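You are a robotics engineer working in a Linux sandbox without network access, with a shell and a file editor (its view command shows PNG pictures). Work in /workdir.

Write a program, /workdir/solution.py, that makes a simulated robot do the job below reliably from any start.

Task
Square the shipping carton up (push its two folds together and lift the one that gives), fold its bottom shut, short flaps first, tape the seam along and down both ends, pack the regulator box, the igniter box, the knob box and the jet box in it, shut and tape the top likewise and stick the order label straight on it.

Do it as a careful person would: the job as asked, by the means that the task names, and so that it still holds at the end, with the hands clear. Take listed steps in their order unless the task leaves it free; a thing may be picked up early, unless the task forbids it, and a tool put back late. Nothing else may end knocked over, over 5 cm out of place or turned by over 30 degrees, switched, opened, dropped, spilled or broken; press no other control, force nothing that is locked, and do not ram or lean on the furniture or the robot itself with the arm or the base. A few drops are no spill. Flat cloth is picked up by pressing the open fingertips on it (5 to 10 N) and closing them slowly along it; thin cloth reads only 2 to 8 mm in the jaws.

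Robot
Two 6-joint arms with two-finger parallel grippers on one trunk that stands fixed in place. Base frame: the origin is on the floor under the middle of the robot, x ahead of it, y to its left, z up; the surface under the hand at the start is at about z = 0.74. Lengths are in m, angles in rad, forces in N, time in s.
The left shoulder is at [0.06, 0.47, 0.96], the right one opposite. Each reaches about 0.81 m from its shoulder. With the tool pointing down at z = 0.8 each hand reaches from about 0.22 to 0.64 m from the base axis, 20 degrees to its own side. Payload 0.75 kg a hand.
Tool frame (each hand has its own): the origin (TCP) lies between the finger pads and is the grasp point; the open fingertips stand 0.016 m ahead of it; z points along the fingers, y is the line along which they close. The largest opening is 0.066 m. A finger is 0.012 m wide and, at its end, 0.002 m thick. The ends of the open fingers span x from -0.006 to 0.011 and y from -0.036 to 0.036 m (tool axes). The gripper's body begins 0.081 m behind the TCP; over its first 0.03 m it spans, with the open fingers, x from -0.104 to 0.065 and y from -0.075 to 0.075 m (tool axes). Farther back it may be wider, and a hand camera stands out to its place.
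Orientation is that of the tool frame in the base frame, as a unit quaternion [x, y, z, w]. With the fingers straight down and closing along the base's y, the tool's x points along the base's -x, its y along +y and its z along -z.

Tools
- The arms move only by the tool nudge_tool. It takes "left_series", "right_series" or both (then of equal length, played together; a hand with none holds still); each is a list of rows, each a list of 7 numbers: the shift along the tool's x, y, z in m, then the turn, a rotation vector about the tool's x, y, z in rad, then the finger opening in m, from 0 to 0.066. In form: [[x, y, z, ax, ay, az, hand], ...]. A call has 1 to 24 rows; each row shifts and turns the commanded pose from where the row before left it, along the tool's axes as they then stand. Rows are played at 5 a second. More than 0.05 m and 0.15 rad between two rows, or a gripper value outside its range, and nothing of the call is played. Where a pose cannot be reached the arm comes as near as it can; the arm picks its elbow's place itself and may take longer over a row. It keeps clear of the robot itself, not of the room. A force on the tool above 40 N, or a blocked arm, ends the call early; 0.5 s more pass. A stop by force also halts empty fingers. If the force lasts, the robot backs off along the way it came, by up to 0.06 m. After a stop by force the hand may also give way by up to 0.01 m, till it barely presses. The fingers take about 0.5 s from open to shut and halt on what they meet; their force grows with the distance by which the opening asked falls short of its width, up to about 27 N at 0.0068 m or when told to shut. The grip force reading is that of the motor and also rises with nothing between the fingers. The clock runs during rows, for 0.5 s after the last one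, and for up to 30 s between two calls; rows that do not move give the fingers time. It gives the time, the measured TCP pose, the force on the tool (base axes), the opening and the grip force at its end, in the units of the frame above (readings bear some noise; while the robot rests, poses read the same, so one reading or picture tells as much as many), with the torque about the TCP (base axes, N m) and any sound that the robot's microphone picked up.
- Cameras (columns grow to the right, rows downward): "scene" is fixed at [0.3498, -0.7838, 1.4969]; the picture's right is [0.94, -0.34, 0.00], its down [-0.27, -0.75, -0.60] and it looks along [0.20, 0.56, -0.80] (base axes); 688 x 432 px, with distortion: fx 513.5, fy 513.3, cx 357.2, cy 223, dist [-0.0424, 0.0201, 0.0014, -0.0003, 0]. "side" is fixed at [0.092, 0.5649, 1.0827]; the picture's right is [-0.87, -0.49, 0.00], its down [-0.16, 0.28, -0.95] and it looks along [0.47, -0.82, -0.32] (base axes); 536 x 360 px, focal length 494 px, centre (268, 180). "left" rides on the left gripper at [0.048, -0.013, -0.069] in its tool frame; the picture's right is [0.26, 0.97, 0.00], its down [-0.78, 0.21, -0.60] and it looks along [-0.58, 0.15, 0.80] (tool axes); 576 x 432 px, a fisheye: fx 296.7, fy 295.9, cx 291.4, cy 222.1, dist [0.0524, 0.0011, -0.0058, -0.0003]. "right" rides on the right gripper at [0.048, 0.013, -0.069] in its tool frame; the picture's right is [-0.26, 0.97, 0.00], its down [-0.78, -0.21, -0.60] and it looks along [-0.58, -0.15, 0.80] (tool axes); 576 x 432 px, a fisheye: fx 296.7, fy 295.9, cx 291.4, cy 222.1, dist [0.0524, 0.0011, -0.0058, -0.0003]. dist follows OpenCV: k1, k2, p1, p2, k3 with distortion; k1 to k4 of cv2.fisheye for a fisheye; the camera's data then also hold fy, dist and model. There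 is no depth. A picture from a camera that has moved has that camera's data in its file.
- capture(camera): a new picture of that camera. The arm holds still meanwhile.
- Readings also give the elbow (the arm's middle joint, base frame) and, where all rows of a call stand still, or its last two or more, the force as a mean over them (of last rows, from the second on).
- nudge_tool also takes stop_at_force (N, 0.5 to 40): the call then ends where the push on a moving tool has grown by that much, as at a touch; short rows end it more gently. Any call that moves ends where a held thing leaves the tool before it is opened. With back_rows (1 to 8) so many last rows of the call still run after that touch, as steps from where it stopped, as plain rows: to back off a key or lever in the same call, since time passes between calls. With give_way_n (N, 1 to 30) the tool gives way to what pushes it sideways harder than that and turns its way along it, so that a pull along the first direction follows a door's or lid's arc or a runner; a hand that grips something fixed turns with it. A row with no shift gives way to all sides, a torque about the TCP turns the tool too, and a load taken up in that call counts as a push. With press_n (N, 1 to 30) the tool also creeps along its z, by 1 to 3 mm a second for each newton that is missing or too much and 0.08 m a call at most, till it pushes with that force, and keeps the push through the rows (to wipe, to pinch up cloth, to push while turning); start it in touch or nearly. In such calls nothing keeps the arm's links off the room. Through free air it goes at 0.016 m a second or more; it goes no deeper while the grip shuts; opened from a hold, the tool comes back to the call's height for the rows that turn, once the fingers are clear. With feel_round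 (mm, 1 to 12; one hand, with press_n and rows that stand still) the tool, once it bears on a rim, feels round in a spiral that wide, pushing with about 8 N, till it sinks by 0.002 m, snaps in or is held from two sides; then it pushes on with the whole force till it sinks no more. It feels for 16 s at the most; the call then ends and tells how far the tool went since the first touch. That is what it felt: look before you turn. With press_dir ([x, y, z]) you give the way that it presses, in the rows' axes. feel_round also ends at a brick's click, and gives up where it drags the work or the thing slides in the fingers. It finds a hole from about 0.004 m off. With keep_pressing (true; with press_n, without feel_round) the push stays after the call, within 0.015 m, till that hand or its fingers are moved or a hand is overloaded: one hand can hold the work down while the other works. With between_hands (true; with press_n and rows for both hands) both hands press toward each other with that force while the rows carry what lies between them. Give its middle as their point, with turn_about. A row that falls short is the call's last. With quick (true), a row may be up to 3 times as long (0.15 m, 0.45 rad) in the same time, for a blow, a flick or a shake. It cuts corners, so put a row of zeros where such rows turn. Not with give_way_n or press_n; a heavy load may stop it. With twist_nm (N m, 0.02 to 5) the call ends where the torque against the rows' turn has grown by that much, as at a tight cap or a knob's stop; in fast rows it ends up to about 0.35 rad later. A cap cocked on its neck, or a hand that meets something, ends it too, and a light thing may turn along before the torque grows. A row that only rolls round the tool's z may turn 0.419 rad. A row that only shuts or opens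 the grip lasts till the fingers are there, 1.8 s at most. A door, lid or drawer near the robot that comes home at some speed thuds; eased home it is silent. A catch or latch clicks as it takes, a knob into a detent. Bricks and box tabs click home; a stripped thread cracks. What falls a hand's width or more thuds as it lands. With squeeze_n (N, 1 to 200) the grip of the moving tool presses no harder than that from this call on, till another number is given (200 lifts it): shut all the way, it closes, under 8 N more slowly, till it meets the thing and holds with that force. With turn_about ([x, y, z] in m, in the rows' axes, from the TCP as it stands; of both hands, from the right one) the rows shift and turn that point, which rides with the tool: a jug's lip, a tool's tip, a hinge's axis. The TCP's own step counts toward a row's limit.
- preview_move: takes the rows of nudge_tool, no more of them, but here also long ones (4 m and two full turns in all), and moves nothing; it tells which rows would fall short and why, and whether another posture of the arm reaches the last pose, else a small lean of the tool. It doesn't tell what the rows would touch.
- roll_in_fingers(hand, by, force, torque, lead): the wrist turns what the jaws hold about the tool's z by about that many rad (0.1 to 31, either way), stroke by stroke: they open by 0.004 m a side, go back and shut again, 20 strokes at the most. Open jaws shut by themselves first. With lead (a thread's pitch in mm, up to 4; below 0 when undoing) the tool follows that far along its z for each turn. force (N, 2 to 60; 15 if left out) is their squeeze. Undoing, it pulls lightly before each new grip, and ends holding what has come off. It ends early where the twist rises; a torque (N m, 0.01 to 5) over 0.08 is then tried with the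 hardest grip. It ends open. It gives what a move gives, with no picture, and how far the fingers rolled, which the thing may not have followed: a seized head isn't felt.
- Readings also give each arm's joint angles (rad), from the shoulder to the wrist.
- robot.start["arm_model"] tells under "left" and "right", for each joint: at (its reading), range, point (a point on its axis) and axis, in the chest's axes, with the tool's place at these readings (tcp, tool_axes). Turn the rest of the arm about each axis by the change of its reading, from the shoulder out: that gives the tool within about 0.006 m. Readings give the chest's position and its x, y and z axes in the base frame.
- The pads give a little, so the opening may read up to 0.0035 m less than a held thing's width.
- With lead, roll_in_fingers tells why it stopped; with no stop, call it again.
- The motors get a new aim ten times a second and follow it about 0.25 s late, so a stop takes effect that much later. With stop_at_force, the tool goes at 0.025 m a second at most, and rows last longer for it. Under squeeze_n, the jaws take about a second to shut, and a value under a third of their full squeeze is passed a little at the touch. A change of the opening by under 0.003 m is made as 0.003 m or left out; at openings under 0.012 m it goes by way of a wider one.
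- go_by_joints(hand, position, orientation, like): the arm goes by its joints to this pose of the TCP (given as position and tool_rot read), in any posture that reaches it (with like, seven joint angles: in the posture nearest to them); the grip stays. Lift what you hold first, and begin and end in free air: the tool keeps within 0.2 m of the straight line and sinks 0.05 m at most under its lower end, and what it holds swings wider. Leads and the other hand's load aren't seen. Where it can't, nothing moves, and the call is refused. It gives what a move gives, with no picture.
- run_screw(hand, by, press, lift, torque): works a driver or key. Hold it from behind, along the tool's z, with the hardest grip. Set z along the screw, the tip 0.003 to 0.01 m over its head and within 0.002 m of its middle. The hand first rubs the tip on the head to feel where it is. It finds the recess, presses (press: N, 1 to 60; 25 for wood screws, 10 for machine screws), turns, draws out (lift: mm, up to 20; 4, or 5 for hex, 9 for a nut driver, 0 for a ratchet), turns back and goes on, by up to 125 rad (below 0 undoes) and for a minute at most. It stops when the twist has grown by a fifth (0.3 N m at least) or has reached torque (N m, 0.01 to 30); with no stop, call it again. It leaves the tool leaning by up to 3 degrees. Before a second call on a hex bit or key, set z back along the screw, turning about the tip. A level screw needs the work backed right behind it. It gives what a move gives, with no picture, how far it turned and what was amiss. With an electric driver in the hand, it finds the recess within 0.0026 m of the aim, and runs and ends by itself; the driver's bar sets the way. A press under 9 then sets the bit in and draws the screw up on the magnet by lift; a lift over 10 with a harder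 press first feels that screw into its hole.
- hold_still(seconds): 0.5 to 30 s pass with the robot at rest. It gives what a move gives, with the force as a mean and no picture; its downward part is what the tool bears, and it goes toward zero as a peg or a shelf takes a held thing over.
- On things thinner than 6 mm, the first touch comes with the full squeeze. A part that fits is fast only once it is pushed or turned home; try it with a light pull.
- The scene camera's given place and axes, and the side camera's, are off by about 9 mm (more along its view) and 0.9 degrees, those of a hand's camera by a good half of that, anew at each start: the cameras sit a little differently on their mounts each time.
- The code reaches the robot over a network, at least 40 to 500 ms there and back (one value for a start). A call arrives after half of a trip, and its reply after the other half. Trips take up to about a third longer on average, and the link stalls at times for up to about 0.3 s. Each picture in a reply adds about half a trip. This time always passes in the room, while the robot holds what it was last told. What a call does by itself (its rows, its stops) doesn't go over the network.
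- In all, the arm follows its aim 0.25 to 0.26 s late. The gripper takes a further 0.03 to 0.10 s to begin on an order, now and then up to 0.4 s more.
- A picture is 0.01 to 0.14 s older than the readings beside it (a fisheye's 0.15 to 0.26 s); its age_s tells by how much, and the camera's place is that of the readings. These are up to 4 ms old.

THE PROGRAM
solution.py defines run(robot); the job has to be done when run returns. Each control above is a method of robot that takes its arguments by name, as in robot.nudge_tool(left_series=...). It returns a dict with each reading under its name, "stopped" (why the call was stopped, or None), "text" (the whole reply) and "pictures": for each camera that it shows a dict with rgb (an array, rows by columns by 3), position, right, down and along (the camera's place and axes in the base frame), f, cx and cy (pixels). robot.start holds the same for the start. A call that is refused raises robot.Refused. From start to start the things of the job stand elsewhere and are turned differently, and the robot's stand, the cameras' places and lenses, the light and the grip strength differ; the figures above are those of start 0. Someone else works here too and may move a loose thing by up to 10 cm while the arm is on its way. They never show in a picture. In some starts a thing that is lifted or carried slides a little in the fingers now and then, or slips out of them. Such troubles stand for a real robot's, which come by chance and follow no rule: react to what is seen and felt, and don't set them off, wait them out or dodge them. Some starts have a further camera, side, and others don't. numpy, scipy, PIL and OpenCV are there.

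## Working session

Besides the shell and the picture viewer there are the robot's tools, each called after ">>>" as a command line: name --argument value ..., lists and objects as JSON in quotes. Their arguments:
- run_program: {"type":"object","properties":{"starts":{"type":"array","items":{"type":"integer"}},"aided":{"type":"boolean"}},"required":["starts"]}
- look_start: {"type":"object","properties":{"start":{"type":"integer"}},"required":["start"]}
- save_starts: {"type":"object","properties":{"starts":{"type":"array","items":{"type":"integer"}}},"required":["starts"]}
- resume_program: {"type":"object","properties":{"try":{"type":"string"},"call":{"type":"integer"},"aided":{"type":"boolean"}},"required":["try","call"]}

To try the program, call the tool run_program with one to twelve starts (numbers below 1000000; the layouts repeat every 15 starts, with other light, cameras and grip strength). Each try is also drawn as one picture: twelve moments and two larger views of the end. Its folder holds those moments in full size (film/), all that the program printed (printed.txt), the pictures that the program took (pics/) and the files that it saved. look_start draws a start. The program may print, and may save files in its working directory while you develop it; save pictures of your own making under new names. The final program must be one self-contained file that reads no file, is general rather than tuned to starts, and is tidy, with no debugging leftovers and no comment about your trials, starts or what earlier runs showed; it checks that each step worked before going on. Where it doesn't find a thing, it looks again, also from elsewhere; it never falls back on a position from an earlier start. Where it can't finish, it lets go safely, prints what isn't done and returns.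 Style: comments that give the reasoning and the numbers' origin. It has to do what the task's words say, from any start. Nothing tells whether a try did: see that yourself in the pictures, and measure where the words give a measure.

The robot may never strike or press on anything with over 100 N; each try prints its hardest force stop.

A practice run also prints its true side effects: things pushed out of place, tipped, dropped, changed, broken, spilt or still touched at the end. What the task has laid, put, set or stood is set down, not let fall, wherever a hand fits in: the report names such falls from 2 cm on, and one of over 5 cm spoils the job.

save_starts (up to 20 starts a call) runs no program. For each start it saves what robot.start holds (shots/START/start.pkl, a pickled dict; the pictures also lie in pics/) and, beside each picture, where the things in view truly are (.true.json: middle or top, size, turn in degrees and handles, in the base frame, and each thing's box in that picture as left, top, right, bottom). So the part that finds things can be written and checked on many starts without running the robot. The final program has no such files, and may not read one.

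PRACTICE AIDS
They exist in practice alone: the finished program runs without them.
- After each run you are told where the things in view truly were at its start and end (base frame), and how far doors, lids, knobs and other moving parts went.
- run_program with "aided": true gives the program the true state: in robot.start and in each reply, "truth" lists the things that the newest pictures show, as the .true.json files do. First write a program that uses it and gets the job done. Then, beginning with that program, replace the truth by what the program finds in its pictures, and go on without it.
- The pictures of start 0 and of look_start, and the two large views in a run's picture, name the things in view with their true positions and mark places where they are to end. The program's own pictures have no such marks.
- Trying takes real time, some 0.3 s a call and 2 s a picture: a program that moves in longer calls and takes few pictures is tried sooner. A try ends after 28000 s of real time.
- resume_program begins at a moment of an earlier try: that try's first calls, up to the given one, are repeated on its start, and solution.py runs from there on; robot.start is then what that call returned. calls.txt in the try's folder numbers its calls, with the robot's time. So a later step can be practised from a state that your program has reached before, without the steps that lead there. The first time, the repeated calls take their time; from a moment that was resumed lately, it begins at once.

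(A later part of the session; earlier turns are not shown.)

```bash
cd /workdir; cat src/a_head.py src/c_models.py src/e_survey.py
```

```text
"""Erect a shipping carton, tape its bottom, pack four boxes, tape its top and label it.

Lengths are in m. Angles are in degrees wherever a helper such as heading() or
turn() takes them; joint angles and rotation vectors are in rad.
"""
import re
from itertools import product

import cv2
import numpy as np
from scipy.spatial.transform import Rotation
import pickle, glob, time, os, sys  #D
np.set_printoptions(precision=3, suppress=True, linewidth=200)  #D
LOG = []  #D
def log(*a):  #D
    if not LOG: LOG.append(open('log.txt', 'w'))  #D
    print(*a, file=LOG[0], flush=True)  #D

X, Y, Z = np.eye(3)
TABLE = 0.74


class Trouble(Exception):
    """A step cannot be done or did not work."""


# ---------------------------------------------------------------- geometry

def unit(v):
    return np.asarray(v, float) / np.linalg.norm(v)


def cos(deg):
    return np.cos(np.radians(deg))


def sin(deg):
    return np.sin(np.radians(deg))


def heading(deg):
    return np.array([cos(deg), sin(deg), 0.0])


def bearing(v):
    return np.degrees(np.arctan2(v[1], v[0]))


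def wrap(deg, period=360):
    return (deg + period / 2) % period - period / 2


def level(p, z=0.0):
    return np.array([p[0], p[1], z])


def left_of(v):
    return np.array([-v[1], v[0], 0.0])


def rot(w):
    return cv2.Rodrigues(np.asarray(w, float))[0]


def turn(axis, deg):
    return rot(axis * np.radians(deg))


def rotvec(R):
    return Rotation.from_matrix(R).as_rotvec()


def frame(along, closing, bulge=np.zeros(3)):
    """Tool axes with the fingers pointing 'along' and shutting along 'closing'.
    With 'bulge', the hand's bulky side (the depth camera, on its -x) is turned that way."""
    z = unit(along)
    y = unit(closing - z * (closing @ z))
    if np.cross(y, z) @ bulge > 0:
        y = -y
    return np.column_stack([np.cross(y, z), y, z])


def tipped(point, R, gap=0.0, side=np.zeros(3)):
    """Tool pose that puts the fingertips (16 mm ahead of the TCP) at a point.
    With open jaws and a 'side', it is the tip of the finger on that side."""
    return point - R @ [0, np.sign(R[:, 1] @ side) * gap / 2, 0.016], R


def offset(pose, shift=0.0, back=0.0):
    """A pose shifted, and drawn back along the fingers."""
    return pose[0] + shift - pose[1][:, 2] * back, pose[1]


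def between(a, b, step=0.02, twist=0.09, count=None):
    """Evenly spaced poses after pose a, up to pose b."""
    w = rotvec(a[1].T @ b[1])
    count = count or int(max(1, np.ceil(np.linalg.norm(b[0] - a[0]) / step), np.ceil(np.linalg.norm(w) / twist)))
    return [(a[0] + (b[0] - a[0]) * s, a[1] @ rot(w * s)) for s in np.arange(1, count + 1) / count]


def through(poses, step=0.02, twist=0.09):
    return [poses[0]] + [p for a, b in zip(poses, poses[1:]) for p in between(a, b, step, twist)]


def cuboid(low, high):
    """The six faces of a box, as corners (6, 4, 3)."""
    corners = np.array([[(low, high)[i >> k & 1][k] for k in range(3)] for i in range(8)], float)
    return corners[[[0, 1, 3, 2], [4, 5, 7, 6], [0, 1, 5, 4], [2, 3, 7, 6], [0, 2, 6, 4], [1, 3, 7, 5]]]


# -------------------------------------------------------------- kinematics
# Link lengths, the upper arm's bend and the joint ranges are those of
# robot.start["arm_model"]. The third of the seven joint readings never moves
# and is left out; the left arm mirrors the right one.

UPPER, FORE, HAND, BEND = 0.3058, 0.3000, 0.1997, 0.196
SHOULDER = {"left": np.array([0.06, 0.47, 0.96]), "right": np.array([0.06, -0.47, 0.96])}
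MIRROR = {"left": np.array([-1, 1, 1, -1, 1, -1.0]), "right": np.ones(6)}
RANGE = np.array([[-3.054, 3.054], [-1.815, 1.222], [0.035, 3.106], [-3.054, 3.054], [-1.833, 2.199], [-3.054, 3.054]])
FLANGE = np.column_stack([-Z, Y, X])


def links(side, q):
    """Elbow, wrist, TCP and tool axes at joint angles q."""
    q = q * MIRROR[side]
    R = rot(Z * q[0])
    elbow = SHOULDER[side] + R @ rot(Y * (q[1] + BEND))[:, 2] * UPPER
    R = R @ rot(Y * (q[1] + q[2] - np.pi / 2))
    wrist = elbow + R[:, 0] * FORE
    R = R @ rot(X * q[3]) @ rot(Y * q[4]) @ rot(X * q[5])
    return elbow, wrist, wrist + R[:, 0] * HAND, R @ FLANGE


def forward(side, q):
    return links(side, q)[2:]


def inverse(side, pose):
    """The elbow-up postures that reach a pose: none, or one for each way the wrist can bend."""
    w = pose[0] - pose[1][:, 2] * HAND - SHOULDER[side]
    d = np.linalg.norm(w)
    if not 0.1 < d < UPPER + FORE - 0.001:
        return []
    q1 = np.arctan2(w[1], w[0])
    q2 = np.arccos(w[2] / d) - np.arccos((UPPER**2 + d * d - FORE**2) / (2 * UPPER * d)) - BEND
    q3 = np.pi + BEND - np.arccos((UPPER**2 + FORE**2 - d * d) / (2 * UPPER * FORE))
    M = (rot(Z * q1) @ rot(Y * (q2 + q3 - np.pi / 2))).T @ pose[1] @ FLANGE.T
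    found = [np.array([q1, q2, q3, np.arctan2(s * M[1, 0], -s * M[2, 0]), s * np.arccos(np.clip(M[0, 0], -1, 1)),
                       np.arctan2(s * M[0, 1], s * M[0, 2])]) * MIRROR[side] for s in (1, -1)]
    return [q for q in found if np.all((q > RANGE[:, 0]) & (q < RANGE[:, 1]))]


def nearest(side, pose, q):
    return min(inverse(side, pose), key=lambda k: np.abs(k - q).sum(), default=None)


def advance(side, q, pose, splits=4):
    """The posture in which the hand arrives at a pose by the straight way from posture q; None if it would have to jump."""
    end = nearest(side, pose, q)
    if end is None or np.abs(end - q).max() < 0.5:
        return end
    if splits:
        q = advance(side, q, between(forward(side, q), pose, count=2)[0], splits - 1)
        return None if q is None else advance(side, q, pose, splits - 1)
    return None

# ------------------------------------------------------- the things' shapes
# Half sizes of the carton: 0.24 x 0.17 inside, of 3.5 mm card. The long flaps hinge
# one thickness further out than the short ones, so that they close over them.

HALF_LONG, HALF_SHORT, CARD, FLAP = 0.12, 0.085, 0.0035, 0.085
HINGE_LONG, HINGE_SHORT = 0.0505, 0.047   # from the middle of the walls


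def sleeve(angle, lower, upper):
    """Faces of the carton's tube, whose short walls stand at 'angle' to the long ones.

    x runs along the long walls and z along the tube; the origin is its middle. 'lower' and 'upper'
    give how far the flaps at each end are folded inward, for the walls at -y, +x, +y and -x."""
    w = heading(angle) * HALF_SHORT
    corners = [X * HALF_LONG * i + w * j for i, j in ((-1, -1), (1, -1), (1, 1), (-1, 1))]
    faces = []
    for k in range(4):
        a, b = corners[k], corners[(k + 1) % 4]
        along, hinge = unit(b - a), (HINGE_LONG, HINGE_SHORT)[k % 2]
        out = -left_of(along)
        for skin in (0, CARD):
            faces.append([p + out * skin + Z * hinge * s for p, s in ((a, -1), (b, -1), (b, 1), (a, 1))])
            for s, fold in ((-1, lower[k]), (1, upper[k])):
                root = out * skin * cos(fold) + Z * s * (hinge + skin * sin(fold))
                tip = root + (Z * s * cos(fold) - out * sin(fold)) * FLAP
                c, d = a + along * 0.002, b - along * 0.002
                faces.append([c + root, d + root, d + tip, c + tip])
    return np.array(faces)


def lying(angle):
    """The tube on a long wall; the origin lies under the middle of that wall."""
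    faces = sleeve(angle, [0] * 4, [0] * 4) + heading(angle) * HALF_SHORT + Y * CARD
    return faces[..., [0, 2, 1]]


def flat_carton(pose=(0, 0, -90)):
    """The carton as it comes: the folded tube gapes by 2 degrees. Its heading points to the right."""
    faces = lying(2)
    return Thing("carton", "card", lambda: faces, pose, detail=24)


class Carton(Thing):
    """The squared carton: upright on its shut bottom, or bottom up on the edges of its top flaps.
    After place and heading, its pose holds the walls' angle and the folds of the four upper flaps.

    t runs along the seam toward the robot's left, v across it, away from the robot."""

    def __init__(self, upright, place, course, angle=90, flaps=(0, 0, 0, 0)):
        self.upright = upright
        super().__init__("carton", "card", self.sides, [*place[:2], course, angle, *flaps],
                         TABLE + HINGE_LONG + (0.002 if upright else FLAP), detail=20)

    def sides(self, angle, *upper):
        return sleeve(angle, [90 * self.upright] * 4, upper)

    @property
    def t(self):
        return heading(self.pose[2])

    @property
    def v(self):
        return -left_of(self.t)

    def at(self, along=0.0, across=0.0, up=0.0):
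        """A point measured from the middle of the shut upper face."""
        return (self.centre + self.t * along - heading(self.pose[2] + self.pose[3]) * across
                + Z * (HINGE_LONG + 0.0025 + up))


BOXES = {"regulator box": ("blue", (0.090, 0.055, 0.038)), "igniter box": ("red", (0.085, 0.045, 0.030)),
         "knob box": ("green", (0.052, 0.052, 0.038)), "jet box": ("yellow", (0.050, 0.040, 0.026))}


class Box(Thing):
    """One of the boxes to pack. Its heading is that of its longer side."""

    def __init__(self, name):
        colour, self.size = BOXES[name]
        self.symmetry = 90 if self.size[0] == self.size[1] else 180
        super().__init__(name, colour, self.sides, [0, 0, 0])

    def sides(self):
        return cuboid(np.multiply(self.size, (-0.5, -0.5, 0)), np.multiply(self.size, (0.5, 0.5, 1)))


LABEL_HALF, LABEL_Z = np.array([0.057, 0.038]), 0.815


def label_shape():
    return np.array([[[i * LABEL_HALF[0], j * LABEL_HALF[1], 0] for i, j in ((-1, -1), (1, -1), (1, 1), (-1, 1))]])


# The label lies on a black feeder and sticks out of its front by 24 mm.
FEEDER = cuboid((-0.033, -0.06, TABLE - LABEL_Z), (0.085, 0.06, 0))

# The tape gun lying on its side; x runs from the handle to the head. Only the red parts,
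# the handle and the face of the roll's hub, are fitted.
GUN_HALF, HUB = 0.029, np.array([0.035, 0.011, 0.025])
ROLLER = np.array([0.1415, -0.0505, 0])   # the pressing roller, 12 mm in radius
GUN_RED = np.concatenate([cuboid((-0.152, -0.026, -0.015), (-0.028, -0.006, 0.014)),
                          [[HUB] + [HUB + heading(a + 22.5 * k) * 0.038 for k in range(3)] for a in range(0, 360, 45)]])
GUN_BULK = np.concatenate([cuboid((-0.019, -0.043, -GUN_HALF), (0.089, 0.065, GUN_HALF)),
                           cuboid((0.08, -0.063, -GUN_HALF), (0.154, -0.01, GUN_HALF))])

# What is always there: the table and the instruction board
# (an A3 sheet that leans back by 30 degrees), taken as near as the carton leaves room for.
ROOM = np.array([[[0.2, -1, TABLE], [1, -1, TABLE], [1, 1, TABLE], [0.2, 1, TABLE]],
                 [[0.64, -0.5, TABLE], [0.64, 0.0, TABLE], [0.79, 0.0, 1.0], [0.79, -0.5, 1.0]]])


# ------------------------------------------------------- finding the things

# Places of the camera, what it looks at and the hand's roll. They cover the table and
# differ much in the wrist's three angles, whose offsets could not be told apart otherwise.
VIEWS = {"right": [((0.36, -0.30, 1.18), (0.46, -0.24), -70), ((0.44, -0.50, 1.15), (0.53, -0.55), 0),
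                   ((0.50, -0.60, 1.06), (0.47, -0.40), -110), ((0.28, -0.55, 1.04), (0.50, -0.42), 40),
                   ((0.48, -0.34, 1.10), (0.45, -0.26), 110), ((0.36, -0.10, 1.08), (0.45, -0.25), 160),
                   ((0.38, -0.12, 1.08), (0.45, 0.04), 0)],
         "left": [((0.36, 0.20, 1.16), (0.47, 0.13), 40), ((0.50, 0.34, 1.06), (0.46, 0.12), 100),
                  ((0.28, 0.32, 1.04), (0.47, 0.13), -30), ((0.48, 0.20, 1.10), (0.45, 0.10), -110),
                  ((0.34, 0.04, 1.08), (0.45, 0.12), -160), ((0.35, 0.04, 1.10), (0.45, -0.16), 20),
                  ((0.48, 0.12, 1.05), (0.45, -0.10), 70)]}
BOX_ZONE = (0.24, 0.72, -0.2, 0.45)


def wanted():
    """The things of the job, each with the zone to search and how far its heading may differ."""
    return [(flat_carton(), (0.25, 0.8, -0.6, 0.1), 40),
            *[(Box(name), BOX_ZONE, 90) for name in BOXES],
            (Thing("label", "paper", label_shape, [0, 0, 0], LABEL_Z, bulk=FEEDER), (0.42, 0.78, -0.08, 0.42), 40),
            (Thing("tape gun", "red", lambda: GUN_RED, [0, 0, 15], TABLE + GUN_HALF, bulk=GUN_BULK), (0.3, 0.8, -0.85, -0.3), 60)]


def convincing(fit):
    """Labels on the boxes and shadows spoil up to a third of a true outline."""
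    return fit[0] > 0.6 and fit[1] > 25


def survey(rig):
    """Look over the table with both hands, find the things and calibrate the arms on them."""
    shots, missing = [], wanted()
    rig.rest(rig.left)
    for shift in (np.zeros(3), np.array([0.04, 0.06, 0.04]), np.array([0, -0.08, 0.04])):
        for arm in (rig.right, rig.left):
            for eye, target, roll in VIEWS[arm.side]:
                shot, known = rig.view(arm, eye + shift, level(target + shift[:2], TABLE), roll), list(rig.things.values())
                if known and align(shot, known):
                    shots.append(shot)
                    calibrate(shots, known, 0.01)
                for entry in list(missing):
                    if convincing(find([shot], *entry)):
                        rig.things[entry[0].name] = entry[0]
                        missing.remove(entry)
                if rig.things and not known:
                    shots.append(shot)
            rig.rest(arm)
        if not rig.things:
            continue
        for slack in (0.01, 0.003, 0.001):
            calibrate(shots, list(rig.things.values()), slack)
        for shot in shots:
            shot.slack[:] = 0
        tally = calibrate(shots, list(rig.things.values()), 0)
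        log("survey", [np.degrees(a.offset).round(1) for a in rig.arms], (tally[..., 0].sum(1) / np.maximum(tally[..., 1].sum(1), 1)).round(1), tally.sum(0).tolist())  #D
        # What fits badly in most shots was mistaken, or has been moved meanwhile.
        for thing, (fits, shown) in zip(list(rig.things.values()), tally.sum(0)):
            if fits < 0.5 * shown:
                missing += [entry for entry in wanted() if entry[0].name == rig.things.pop(thing.name, thing).name]
        for entry in list(missing):
            if convincing(find(shots[-14:], *entry)):
                rig.things[entry[0].name] = entry[0]
                missing.remove(entry)
        if not missing:
            rig.front, rig.edge = table_edges(shots)
            log('edges', rig.front, rig.edge)  #D
            return
    raise Trouble("not found: " + ", ".join(entry[0].name for entry in missing))


def table_edges(shots):
    """Where the table's colour ends toward the robot and toward the neighbouring bench."""
    def end(points):
        seen = sum(sample(shot.lit, shot.pixels(points)) for shot in shots)
        table = sum(sample(shot.colour("table"), shot.pixels(points)) for shot in shots)
        return points[0, np.cumsum(np.percentile(table / (seen + 0.1), 80, axis=0) - 0.4).argmax()]
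    return (end(grid(np.arange(0.34, 0.18, -0.004), np.arange(-0.5, 0.22, 0.01), TABLE).swapaxes(0, 1))[0],
            end(grid(np.arange(0.32, 0.7, 0.01), np.arange(0.2, 0.55, 0.004), TABLE))[1])


def locate(shots, thing):
    """Bring a thing's pose up to date. It may have been moved by 10 cm. False if it is not seen."""
    start = thing.pose.copy()
    best = refine(shots, thing, (12, 8, 4, 3)), thing.pose.copy()
    if best[0][0] < 0.8:
        thing.pose = start.copy()
        x, y = start[:2] + thing.faces().mean((0, 1))[:2] - thing.centre[:2]
        fit = find(shots, thing, (x - 0.14, x + 0.14, y - 0.14, y + 0.14), 90 if isinstance(thing, Box) else 40)
        best = max(best, (fit, thing.pose), key=lambda b: b[0][0] * b[0][1])
    thing.pose = best[1] if convincing(best[0]) else start
    log("   locate", thing.name, np.round(best[0], 2), thing.pose, "moved", (thing.pose - start)[:3] * [1000, 1000, 1])  #D
    return convincing(best[0])


def confirm(rig, arm, thing):
    """A last look from just above a thing, before it is touched. It takes out what the arm's calibration leaves."""
    planned = thing.pose.copy()
    if not locate([rig.look(arm)], thing) or np.linalg.norm(thing.pose[:2] - planned[:2]) > 0.02:
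        raise Trouble(f"the {thing.name} is not where it was")


def sight(rig, arm, thing):
    """Look at a thing from above, and from other sides if it is not seen from there."""
    middle, shots = thing.faces().mean((0, 1)), []
    for back, aside, height, roll in ((0.07, 0, 0.3, 0), (0.05, 0.1, 0.36, 90), (0.1, -0.12, 0.34, -90), (0, 0, 0.4, 170)):
        toward = unit(level(SHOULDER[arm.side] - middle))
        shots.append(rig.view(arm, middle + toward * back + left_of(toward) * aside + Z * height, middle, roll))
        if locate(shots[-1:], thing) or len(shots) > 1 and locate(shots, thing):
            return shots[-1]
    raise Trouble(f"the {thing.name} is not to be seen")


def examine(rig, carton, angles=None):
    """Look at the opened carton from both sides and bring its pose up to date. 'angles' are guesses of its walls' angle."""
    middle = carton.faces().mean((0, 1))
    shots = [rig.view(arm, middle + [-0.1, 0.24 * arm.sign, 0.27], middle) for arm in rig.arms]
    start = carton.pose.copy()
    for angle in angles or start[3:4]:
        carton.pose = start.copy()
        carton.pose[3] = angle
        if locate(shots, carton):
            rig.state("truth")  #D
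            return shots
    raise Trouble("the carton is not as it should be")
```

```bash
cd /workdir; cat src/f_erect.py src/g_flaps.py; cat dev/mk2.py
```

```text
# ------------------------------------------------------ erecting the carton
# The joints give by about 1 mm for each newton, so a hand presses by aiming beyond what it touches.

PIVOT = np.array([0.405, -0.12, 0])   # where the carton is stood up and turned: clear of the feeder
COURSE = 142                          # the seam's heading at which both arms reach all round


def stop_pose(place, lean, tilt, gap):
    """The left hand as a stop behind the left fold. Its lower fingertip stands on the table,
    the upper one keeps the fold from riding up. 'lean' brings the wrist toward the robot."""
    u = heading(place[2])
    R = frame((left_of(u) * sin(lean) - Z * cos(lean)) * cos(tilt) + u * sin(tilt), -u)
    return tipped(level(place, TABLE - 0.003) - u * (HALF_LONG + 0.004) - left_of(u) * 0.02, R, gap + 0.002, -u)


def lifter_pose(place, angle, squeeze):
    """The right fingertips against the right fold, which swings up about the end of the lower wall."""
    u = heading(place[2])
    fold = level(place, TABLE - 0.004) + u * HALF_LONG + (u * cos(angle) + Z * sin(angle)) * 2 * HALF_SHORT
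    return tipped(fold - u * squeeze - left_of(u) * 0.02, frame(-Z * cos(5) - u * sin(5), -u))


def raising_ways(place, angle):
    """Ways to take the lying tube by its upper near flap and swing it onto its far end, as options for choose()."""
    u = heading(place[2])
    v, w, origin = left_of(u), u * cos(angle) + Z * sin(angle), level(place, TABLE + 0.002)
    middle, grip = origin + w * 0.084, origin + w * 0.168 - v * 0.118
    corners = np.array([origin + v * 0.136, origin - v * 0.136, origin + v * 0.136 + w * 0.168]) - middle
    for pitch, yaw in product((22, 32), (25, 35, 15, 45, 55)):
        R, poses = frame(v * cos(yaw) - u * sin(yaw), Z, u), []
        for tip in range(0, 91, 10):
            M = turn(-u, tip)
            centre = level(middle + (PIVOT - middle) * tip / 90, TABLE - (corners @ M[2]).min() + 0.03 * sin(2 * tip))
            poses.append((centre + M @ (grip - middle) + Z * 0.002 * cos(2 * tip), turn(-u, max(pitch, tip)) @ R))
        poses = [offset(poses[0], Z * 0.08, 0.05), offset(poses[0], back=0.05)] + poses
        # With its wrist much nearer to the shoulder, the arm would meet itself.
        if np.linalg.norm(offset(poses[1], back=HAND)[0] - SHOULDER["right"]) > 0.15:
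            yield pitch / 50 + abs(yaw - 25) / 100, poses, poses


def squaring_lean(rig, place):
    """The left hand's lean for squaring the carton at a place, or None if the hands cannot work there."""
    others = np.concatenate([ROOM[1:], rig.things["label"].solid(), rig.things["tape gun"].solid()])
    rim = np.pad(flat_carton(place).rim()[..., ::4, :].reshape(-1, 3), ((0, 0), (0, 1)))
    lift = [lifter_pose(place, 2, -0.015)] + [lifter_pose(place, a, 0) for a in (30, 60, 90, 118)]
    for lean in (0, -12, 12):
        stop = [stop_pose(place, lean, 30, OPEN), stop_pose(place, lean, 52, 0)]
        balls = np.vstack([hand_balls(stop[0], OPEN), hand_balls(stop[1], 0), hand_balls(lift[0], 0), rim])
        if (place[0] > rig.front + 0.06 and clearance(balls, others) > 0.008
                and rig.left.reaches(through([offset(stop[0], Z * 0.06)] + stop, 0.05, 0.15)) and rig.right.postures(lift)
                and any(rig.right.postures(through(way, 0.05, 0.2)) for _, way, _ in raising_ways(place, 45))):
            return lean
    return None


def squaring_place(rig):
    """Where the carton lies, if it can be squared there; else the nearest place that leaves room for a miss."""
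    now = rig.things["carton"].pose
    places = np.array(list(product(np.arange(0.37, 0.5, 0.015), np.arange(-0.25, 0, 0.015), (now[2], -72, -78, -84, -90))))
    misses = np.vstack([np.zeros(3), np.diag([0.012, 0.012, 3]), -np.diag([0.012, 0.012, 3])])
    if squaring_lean(rig, now) is not None:
        return now
    for place in sorted(places, key=lambda p: np.linalg.norm((p - now) * [1, 1, 0.003])):
        if all(squaring_lean(rig, place + miss) is not None for miss in misses):
            return place
    raise Trouble("there is no room to square the carton")


def sliding_ways(place, goal, spot):
    """Ways to press the open fingertips on a spot of the flat carton and take it to a goal."""
    M = turn(Z, goal[2] - place[2])
    point, target = (level(pose, TABLE - 0.004) + turn(Z, pose[2]) @ spot for pose in (place, goal))
    target += (target - point) * 0.005 / max(np.linalg.norm(target - point), 0.005)   # Friction holds the hand back.
    for lean, course in product((0, 15, 30, 45), range(0, 360, 30)):
        start = tipped(point, frame(heading(course) * sin(lean) - Z * cos(lean), heading(course + 90)))
        end = tipped(target, M @ start[1])
        poses = [offset(start, Z * 0.05), start, end, offset(end, Z * 0.05)]
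        yield lean / 30, poses, poses


def slide(rig, carton, goal):
    """Slide the flat carton toward a goal. Turning it takes both hands, so where the left one
    cannot yet reach, the right one only brings it nearer."""
    place, (left, right) = carton.pose, rig.arms
    ways = {arm: [way for way in sliding_ways(place, goal, spot) if arm.reaches(through(way[1], 0.05))]
            for arm, spot in ((left, (-0.075, -0.085, 0)), (right, (0.2, 0, 0)))}
    if not all(ways.values()):
        goal = np.append((level(goal) + (heading(goal[2]) - heading(place[2])) * HALF_SHORT)[:2], place[2])
        ways = {right: sliding_ways(place, goal, (HALF_SHORT, 0, 0))}
    ways = {arm: rig.approach(arm, options, OPEN) for arm, options in ways.items()}
    for leg, step in ((1, 0.008), (2, 0.005), (3, 0.008)):
        rig.go({arm: way[leg] for arm, way in ways.items()}, step, touching=ways)
    carton.pose = goal.copy()


def square_up(rig):
    """Push the folds together and lift the right one, which gives, well past the square: card springs back."""
    left, right = rig.arms
    carton = rig.things["carton"]
    for _ in range(4):
        sight(rig, right, carton)
        lean = squaring_lean(rig, carton.pose)
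        log("squaring at", carton.pose, lean)  #D
        if lean is not None:
            break
        slide(rig, carton, squaring_place(rig))
    else:
        raise Trouble("the carton cannot be slid within reach")
    place, u = carton.pose, carton.axes[:, 0]
    starts = {left: offset(stop_pose(place, lean, 30, OPEN), -u * 0.016), right: lifter_pose(place, 2, -0.015)}
    for arm, gap in ((left, OPEN), (right, 0)):
        rig.approach(arm, [(0, [offset(starts[arm], Z * 0.06), starts[arm]], None)], gap)
    rig.go({arm: offset(pose, Z * 0.014) for arm, pose in starts.items()}, exact=True)
    rig.go(starts, 0.004, touching=rig.arms)
    rig.go({left: stop_pose(place, lean, 30, OPEN), right: lifter_pose(place, 2, 0)}, 0.004, touching=rig.arms)
    rig.go({right: lifter_pose(place, 2, 0.026)}, 0.004, touching=[right])
    # The arc starts from where the fold has really come to. The fingers lift it by friction,
    # with 22 N at first; once it has begun to give, a light push does.
    slack = u * ((right.pose[0] - lifter_pose(place, 2, 0)[0]) @ u)
    log("slack", slack @ u)  #D

    def swing(angles, squeeze):
        rig.follow({right: [offset(lifter_pose(place, a, squeeze(a)), slack) for a in angles]}, [right])
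        rig.state(angles[-1])  #D

    swing(range(3, 25), lambda a: np.interp(a, (8, 24), (0.028, 0.012)))
    for gap, tilt in zip(np.linspace(0.055, 0, 6), np.linspace(33, 52, 6)):   # The stop makes way for the rising wall.
        left.grip = gap
        rig.go({left: stop_pose(place, lean, tilt, gap)}, 0.003, touching=[left])
    swing(range(26, 119, 2), lambda a: 0.008)
    rig.call("hold_still", seconds=3)
    swing(range(116, 40, -3), lambda a: -0.004)
    rig.shift({right: u * 0.04 + Z * 0.08, left: Z * 0.1 - u * 0.08})
    rig.things["carton"] = Thing("carton", "card", lying, [*place, 48], detail=20)


def stand_up(rig):
    """Stand the tube on its far end. Its bottom flaps, which lay toward the robot, then point up."""
    arm, carton = rig.right, rig.things["carton"]
    examine(rig, carton, (48, 38, 58, 28, 68))
    poses = rig.approach(arm, raising_ways(carton.pose, carton.pose[3]), 0.05)
    rig.go({arm: poses[1]}, exact=True)
    rig.go({arm: poses[2]}, 0.01, exact=True)
    rig.jaws({arm: 0.015})
    arm.grip, arm.load = 0, []
    rig.follow({arm: through(poses[2:], 0.012, 0.05)}, [arm])
    rig.state()  #D
    rig.release(arm, 0.03)
    rig.go({arm: offset(arm.aim, back=0.07)})
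    rig.things["carton"] = Carton(False, PIVOT, carton.pose[2] + 180, 80)
    examine(rig, rig.things["carton"], (80, 70, 90, 60))


def station(rig):
    """Where the carton is worked on: as far to the left as the feeder allows, for the sake of the
    left arm's reach, and with the seam's near end over the table, since the tape gun presses there."""
    x = max(0.39, rig.front + 0.105)
    for y in np.arange(-0.035 + (x - 0.39) / 2, -0.1, -0.004):
        rim = Carton(False, (x, y), COURSE).rim().reshape(-1, 3)
        if clearance(np.pad(rim, ((0, 0), (0, 1))), rig.things["label"].solid()) > 0.012:
            break
    return np.array([x, y, 0])


def carry(rig):
    """Take the carton by its near long flap, turn it and set it down at the station."""
    arm, carton, goal, options = rig.right, rig.things["carton"], station(rig), []
    for lean, side in product((0, 15, 30, 45), (1, -1)):
        grip = carton.at(0, -0.087, 0.059), frame(carton.t * sin(lean) - Z * cos(lean), carton.v * side)
        poses = [offset(grip, Z * 0.02, 0.06), grip]
        for centre, course, up in ((carton.pose, carton.pose[2], 0.015), (PIVOT, COURSE, 0.015),
                                   (goal, COURSE, 0.015), (goal, COURSE, -0.002)):
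            M = turn(Z, course - carton.pose[2])
            poses.append((level(centre, up) + M @ (grip[0] - level(carton.pose)), M @ grip[1]))
        options.append((lean / 100, poses, poses))
    poses = rig.approach(arm, options, 0.05)
    rig.go({arm: poses[1]}, 0.01, exact=True)
    rig.grasp(arm, "carton", 0.001, 0.006)
    rig.follow({arm: through(poses[1:-1], 0.01, 0.06)})
    rig.go({arm: poses[-1]}, 0.005, touching=[arm])
    rig.release(arm, 0.04)
    rig.go({arm: offset(arm.aim, Z * 0.02, 0.06)})
    carton.pose[:3] = *goal[:2], COURSE
    examine(rig, carton, (carton.pose[3], 80, 70))


def turn_over(rig):
    """Clamp two opposite upright edges in the open jaws and roll the carton over about that diagonal."""
    carton = rig.things["carton"]
    corner, inward = carton.t * 0.124 + carton.v * 0.089, -unit(carton.t + carton.v)
    start, middle, end = level(carton.pose, 0.835), np.array([0.41, -0.06, 0.965]), level(PIVOT, 0.832)
    swing = 138 - carton.pose[2]   # At this heading both wrists can roll a half turn.
    # Middle of the grip, swing, roll, the hands' pitch and how far they stand off; they press 11 mm beyond the edges.
    keys = [(start + Z * 0.1, 0, 0, 25, 0.06), (start, 0, 0, 25, 0.03), (start, 0, 0, 25, -0.011),
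            (start + Z * 0.02, 0, 0, 25, -0.011), (middle, swing, 0, 0, -0.011), (middle, swing, 90, 0, -0.011),
            (middle, swing, 180, 0, -0.011), (end + Z * 0.04, swing, 180, -25, -0.011), (end, swing, 180, -25, -0.011),
            (end, swing, 180, -25, 0.03), (end + Z * 0.09, swing, 180, -25, 0.07)]
    counts = 5, 8, 5, 10, 15, 15, 12, 8, 4, 4

    def pose(arm, centre, swing, roll, pitch, off):
        M, n = turn(Z, swing) @ turn(unit(corner), -roll), inward * arm.sign
        R = M @ frame(n * cos(pitch) - Z * sin(pitch), left_of(n), -Z)
        # A square edge sinks half the opening deep between the fingers.
        return tipped(centre + M @ (corner * arm.sign + n * (OPEN / 2 - off)), R)

    legs = {arm: [[pose(arm, *[x + (y - x) * s for x, y in zip(a, b)]) for s in np.linspace(0, 1, count + 1)]
                  for a, b, count in zip(keys, keys[1:], counts)] for arm in rig.arms}
    for arm in rig.arms:
        rig.approach(arm, [(0, sum(legs[arm], []), None)], OPEN)
    rig.go({arm: legs[arm][0][-1] for arm in rig.arms}, exact=True)
    for i in range(1, len(counts)):
        rig.follow({arm: legs[arm][i][1:] for arm in rig.arms}, rig.arms if i < 9 else ())
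        rig.state(i)  #D
    rig.things["carton"] = Carton(True, end, bearing(turn(unit(corner), 180) @ carton.t) + swing)
    examine(rig, rig.things["carton"])


# ------------------------------------------------------------ folding flaps
# A flap bent to an angle comes back to about 0.7 of it less 19 degrees. The empty carton slides
# at a touch, so opposite flaps are always folded together, the left hand taking those at +t and +v.

def short_flap_pose(carton, arm, angle, radius, roll, across=0.0):
    """The hand with its outer fingertip behind its short flap, 'radius' from the hinge."""
    out = carton.t * arm.sign
    point = carton.at(0.119 * arm.sign, across * arm.sign, -0.005) + (Z * cos(angle) - out * sin(angle)) * radius
    return arm.eased(tipped(point, frame(-out * sin(roll) - Z * cos(roll), out, carton.v), arm.grip, out))


def long_flap_axes(carton, arm, roll, lean):
    """The hands lean apart along the seam, and by 'roll' away from it."""
    out, side = carton.v * arm.sign, carton.t * arm.sign
    return frame(-out * sin(roll) - (Z * cos(lean) + side * sin(lean)) * cos(roll), out, -side)


def long_flap_pose(carton, arm, angle, radius, roll=10, lean=35, stagger=1):
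    """The hand with its outer fingertip behind its long flap. Staggered along the seam, the hands can pass each other."""
    out = carton.v * arm.sign
    point = carton.at(stagger * (0.03 * arm.sign - 0.018), 0.087 * arm.sign, -0.002) + (Z * cos(angle) - out * sin(angle)) * radius
    return arm.eased(tipped(point, long_flap_axes(carton, arm, roll, lean), arm.grip, out))


def sweep(rig, arms, pose, first, last):
    """Lead hands through pose(arm, angle) from one angle to another."""
    angles = np.linspace(first, last, int(abs(last - first) / 4) + 2)
    rig.follow({arm: [pose(arm, angle) for angle in angles] for arm in arms}, arms)
    rig.state(last)  #D


def hover(rig, arms, pose, angles, gap):
    """Bring hands down to the first of their poses, in postures that reach them all."""
    for arm in arms:
        arm.grip = gap
        poses = [pose(arm, angle) for angle in angles]
        rig.approach(arm, [(0, [arm.eased(offset(poses[0], Z * 0.06))] + poses, None)], gap)
    rig.go({arm: pose(arm, angles[0]) for arm in arms}, exact=True)


def fold_short_flaps(rig):
    """Fold both short flaps in. Going down between the long flaps they square the tube;
    where it is askew, they are pushed nearer to its sharp corners, which helps."""
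    carton = rig.things["carton"]
    last = {rig.left: 120, rig.right: 100 if carton.upright else 120}   # The goods lie under the right one.

    def pose(arm, angle):
        angle = min(angle, last[arm])
        return short_flap_pose(carton, arm, angle, np.interp(angle, (90, 120), (0.066, 0.04)),
                               np.interp(angle, (80, 125), (30, 15)), (carton.pose[3] - 90) * 0.001)

    hover(rig, rig.arms, pose, range(-12, 121, 11), 0.04)
    sweep(rig, rig.arms, pose, -10, 50)
    sweep(rig, rig.arms, pose, 50, 120)
    sweep(rig, rig.arms, pose, 120, 45)
    rig.go({arm: arm.eased(offset(arm.aim, Z * 0.05)) for arm in rig.arms})
    carton.pose[[3, 5, 7]] = 90, 0.7 * last[rig.left] - 19, 0.7 * last[rig.right] - 19


def crease_short_flaps(rig, arms):
    """Pinch short flaps back against the inside of their walls. They then stay down by themselves."""
    carton = rig.things["carton"]

    def pose(arm, depth):
        out = carton.t * arm.sign
        point = carton.at(0.132 * arm.sign, -0.015, -0.005 - depth)
        return arm.eased(tipped(point, frame(-out * sin(5) - Z * cos(5), out, carton.v), arm.grip, out))

    hover(rig, arms, pose, (-0.045, 0.035), 0.064)
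    for gap, depth in ((0.064, 0.035), (0.045, 0.035), (0.03, 0.035), (0.02, 0.035), (0.014, 0.035), (0.064, 0.035), (0.064, -0.09)):
        for arm in arms:
            arm.grip = gap
        rig.go({arm: pose(arm, depth) for arm in arms}, 0.002 if gap < 0.064 else 0.006, arms)
        rig.state(gap)  #D
    carton.pose[[6 - arm.sign for arm in arms]] = 87


def splay_long_flaps(rig):
    """Bend the long flaps outward, to make room for the hand that packs. Pushes in one line do not turn the carton."""
    carton = rig.things["carton"]

    def pose(arm, angle):
        return long_flap_pose(carton, arm, angle, 0.062, 0, 25, 0)

    hover(rig, rig.arms, pose, range(14, -60, -12), 0)
    sweep(rig, rig.arms, pose, 14, -58)
    sweep(rig, rig.arms, pose, -58, -5)
    rig.shift({arm: Z * 0.08 for arm in rig.arms})
    carton.pose[[4, 6]] = -22


def fold_long_flaps(rig):
    """Fold the long flaps over the short ones, and leave the left hand holding both down."""
    carton, (left, right) = rig.things["carton"], rig.arms

    def pose(arm, angle):
        return long_flap_pose(carton, arm, angle, np.interp(angle, (40, 90), (0.066, 0.053)))

    def holding_down(arm, up):
        return arm.eased(tipped(carton.at(-0.072, -0.045, up), long_flap_axes(carton, arm, 0, 45)))

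    if carton.upright:
        # The right short flap cannot be creased over the goods. So the right hand holds it down on them until
        # the first long flap lies on it. Either hand's push keeps the carton from sliding under the other's.
        hover(rig, [right], holding_down, (0.06, -0.04), 0)
        rig.go({right: holding_down(right, -0.04)}, 0.006, [right])
        rig.state()  #D
        for arm in rig.arms:
            hover(rig, [arm], pose, range(-36, 99, 11), 0)
            sweep(rig, [arm], pose, -32, 98)
            if arm is left:
                rig.go({right: offset(right.aim, Z * 0.06, 0.06)}, 0.01)
                carton.pose[[4, 7]] = 90
    else:
        hover(rig, rig.arms, pose, range(-12, 99, 11), 0.04)
        sweep(rig, rig.arms, pose, -8, 40)
        sweep(rig, rig.arms, pose, 40, 98)
    for left.grip, roll in ((0.02, 10), (0.04, 10), (OPEN, 10), (OPEN, 0))[2 * (not carton.upright):]:
        rig.go({left: long_flap_pose(carton, left, 98, 0.053, roll)}, 0.004, [left])
    rig.go({right: offset(right.aim, Z * 0.03, 0.08)})
    rig.go({left: tipped(carton.at(0.012, 0.004, -0.016), long_flap_axes(carton, left, 0, 35))}, 0.008, [left])
    rig.state()  #D
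    carton.pose[4:] = 90
"""kinematic dry run of the whole job on the true layouts"""
import sys,json,glob,os,time,numpy as np
sys.path.insert(0,'/workdir/dev'); from mock import Mock
os.chdir('/tmp'); EDGE={0:(0.305,0.265),1:(0.255,0.465),4:(0.305,0.4),8:(0.305,0.4),11:(0.255,0.265),13:(0.255,0.265)}
if os.path.exists('/workdir/dev/edges.json'): EDGE={int(k):v for k,v in json.load(open('/workdir/dev/edges.json')).items()}
HOOK=''
def layout(n): return __import__('pickle').load(open('/workdir/dev/truths.pk','rb'))[n]
def dry(n,last=99,verb=''):
    g={}; exec(compile(open('/workdir/solution.py').read(),'solution.py','exec'),g); T=layout(n); g['Shot']=lambda *a:None; out=[]
    def log(*a):
        s=' '.join(map(str,a)); out.append(s)
        if verb and __import__('re').search(verb,s): print('  ',s[:150])
    g['log']=log; g['Rig'].keep=g['Rig'].save=lambda *a:None
    def survey(rig):
        for e in g['wanted']():
            t=e[0]; k={'label':'order label','tape gun':'red tape gun'}.get(t.name,t.name); v=T[k]
            t.pose=np.array([*v['centre'][:2],g['wrap'](v['yaw']+(90 if 'box' in k or 'label' in k else 0),180 if 'label' in k else 360)]); rig.things[t.name]=t
        rig.front,rig.edge=EDGE.get(n,(0.255,0.35)); rig.rest(*rig.arms)
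    g['STEPS'][0]=survey; g['locate']=lambda *a,**k:True; g['LAST']=last
    def grasp(s,arm,name,a,b,load=()): s.jaws({arm:0}); arm.gap=(a+b)/2; arm.load=list(load)
    g['Rig'].grasp=grasp
    if os.environ.get('NOBOX'): g['STEPS'][1]=lambda rig:[rig.things.pop(n) for n in g['BOXES']]; g['STEPS'][g['STEPS'].index(g['pack'])]=lambda rig:rig.rest(rig.right)
    c0=g['Rig'].choose
    def choose(s,arm,options):
        options=list(options)
        try: return c0(s,arm,options)
        except g['Trouble']:
            for o in options[:1]:
                q=None
                for p in g['through'](o[1],0.05,0.2):
                    c=g['inverse'](arm.side,p); q=None if not c else c[0] if q is None else g['nearest'](arm.side,p,q)
                    if os.environ.get('WHY'): print('     ',p[0],round(np.linalg.norm(p[0]-p[1][:,2]*g['HAND']-g['SHOULDER'][arm.side]),3),q if q is None else q.round(2))
            raise
    g['Rig'].choose=choose
    exec(HOOK,g)
    m=Mock(g); c=time.time(); g['run'](m); print('layout',n,'clock',round(m.t),'cpu',round(time.time()-c),'tight:',[l.split(']')[-1].strip() for l in out if l.startswith('travel') and float(l.split()[-1])<-0.002])
if __name__=='__main__':
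    for n in eval(sys.argv[1]): dry(n,int(sys.argv[2]),sys.argv[3] if len(sys.argv)>3 else '')
```

```bash
cd /workdir; grep -h "heard" runs/08[3-7]*/log.txt | sed 's/[0-9.]\+/N/g' | sort | uniq -c | sort -rn | head -20; RUN=073_start3 dev/lg 'heard|gun ' 170 | head -70; ls runs | tail -12
```

```text
     17     heard: rip
      8     heard: snap
      7     heard: rip, rip
      5     heard: rip, rip, rip
      2     heard: snap, rip
 locate tape gun [0.91 86] [0.469 -0.558 10.403] moved [0.995 -0.486 -0.156]
 locate tape gun [0.69 105] [0.469 -0.56 10.376] moved [-0.348 -1.665 -0.027]
SAVED gun 073_start3 call 210
 gun roller [-133 4 -62] believed [-126 -1 -59] lean -12 twist [0 4 4] F [12 -1 -5]
 heard: rip
 gun roller [-133 3 -21] believed [-123 -4 -16] lean -11 twist [0 4 5] F [5 -3 -10]
 heard: rip, rip
 heard: rip
 gun roller [-64 9 14] believed [-70 4 12] lean 0 twist [0 3 -1] F [6 3 3]
 heard: rip, rip, rip, rip
 heard: rip, rip
 heard: rip, rip
 gun roller [97 5 10] believed [103 3 1] lean 56 twist [0 0 4] F [1 -10 0]
 heard: rip
 gun roller [148 0 -13] believed [144 0 -14] lean 53 twist [0 -1 0] F [1 -11 -5]
 gun roller [135 -2 -19] believed [128 -2 -16] lean 50 twist [0 -1 -1] F [-3 15 -6]
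 heard: rip, rip
 gun roller [137 1 -60] believed [126 -1 -56] lean 48 twist [0 0 -2] F [-4 5 -1]
 gun roller [189 -3 -58] believed [176 -5 -58] lean 6 twist [1 -1 -2] F [-4 11 -3]
 heard: snap
 gun roller [249 3 -63] believed [239 0 -62] lean 7 twist [0 -1 -2] F [0 -9 -4]
079_start3
080_start3
081_start0
081_start13
081_start3
081_start8
082_start13
083_start13
084_start13
085_start13
086_start13
087_start13
```

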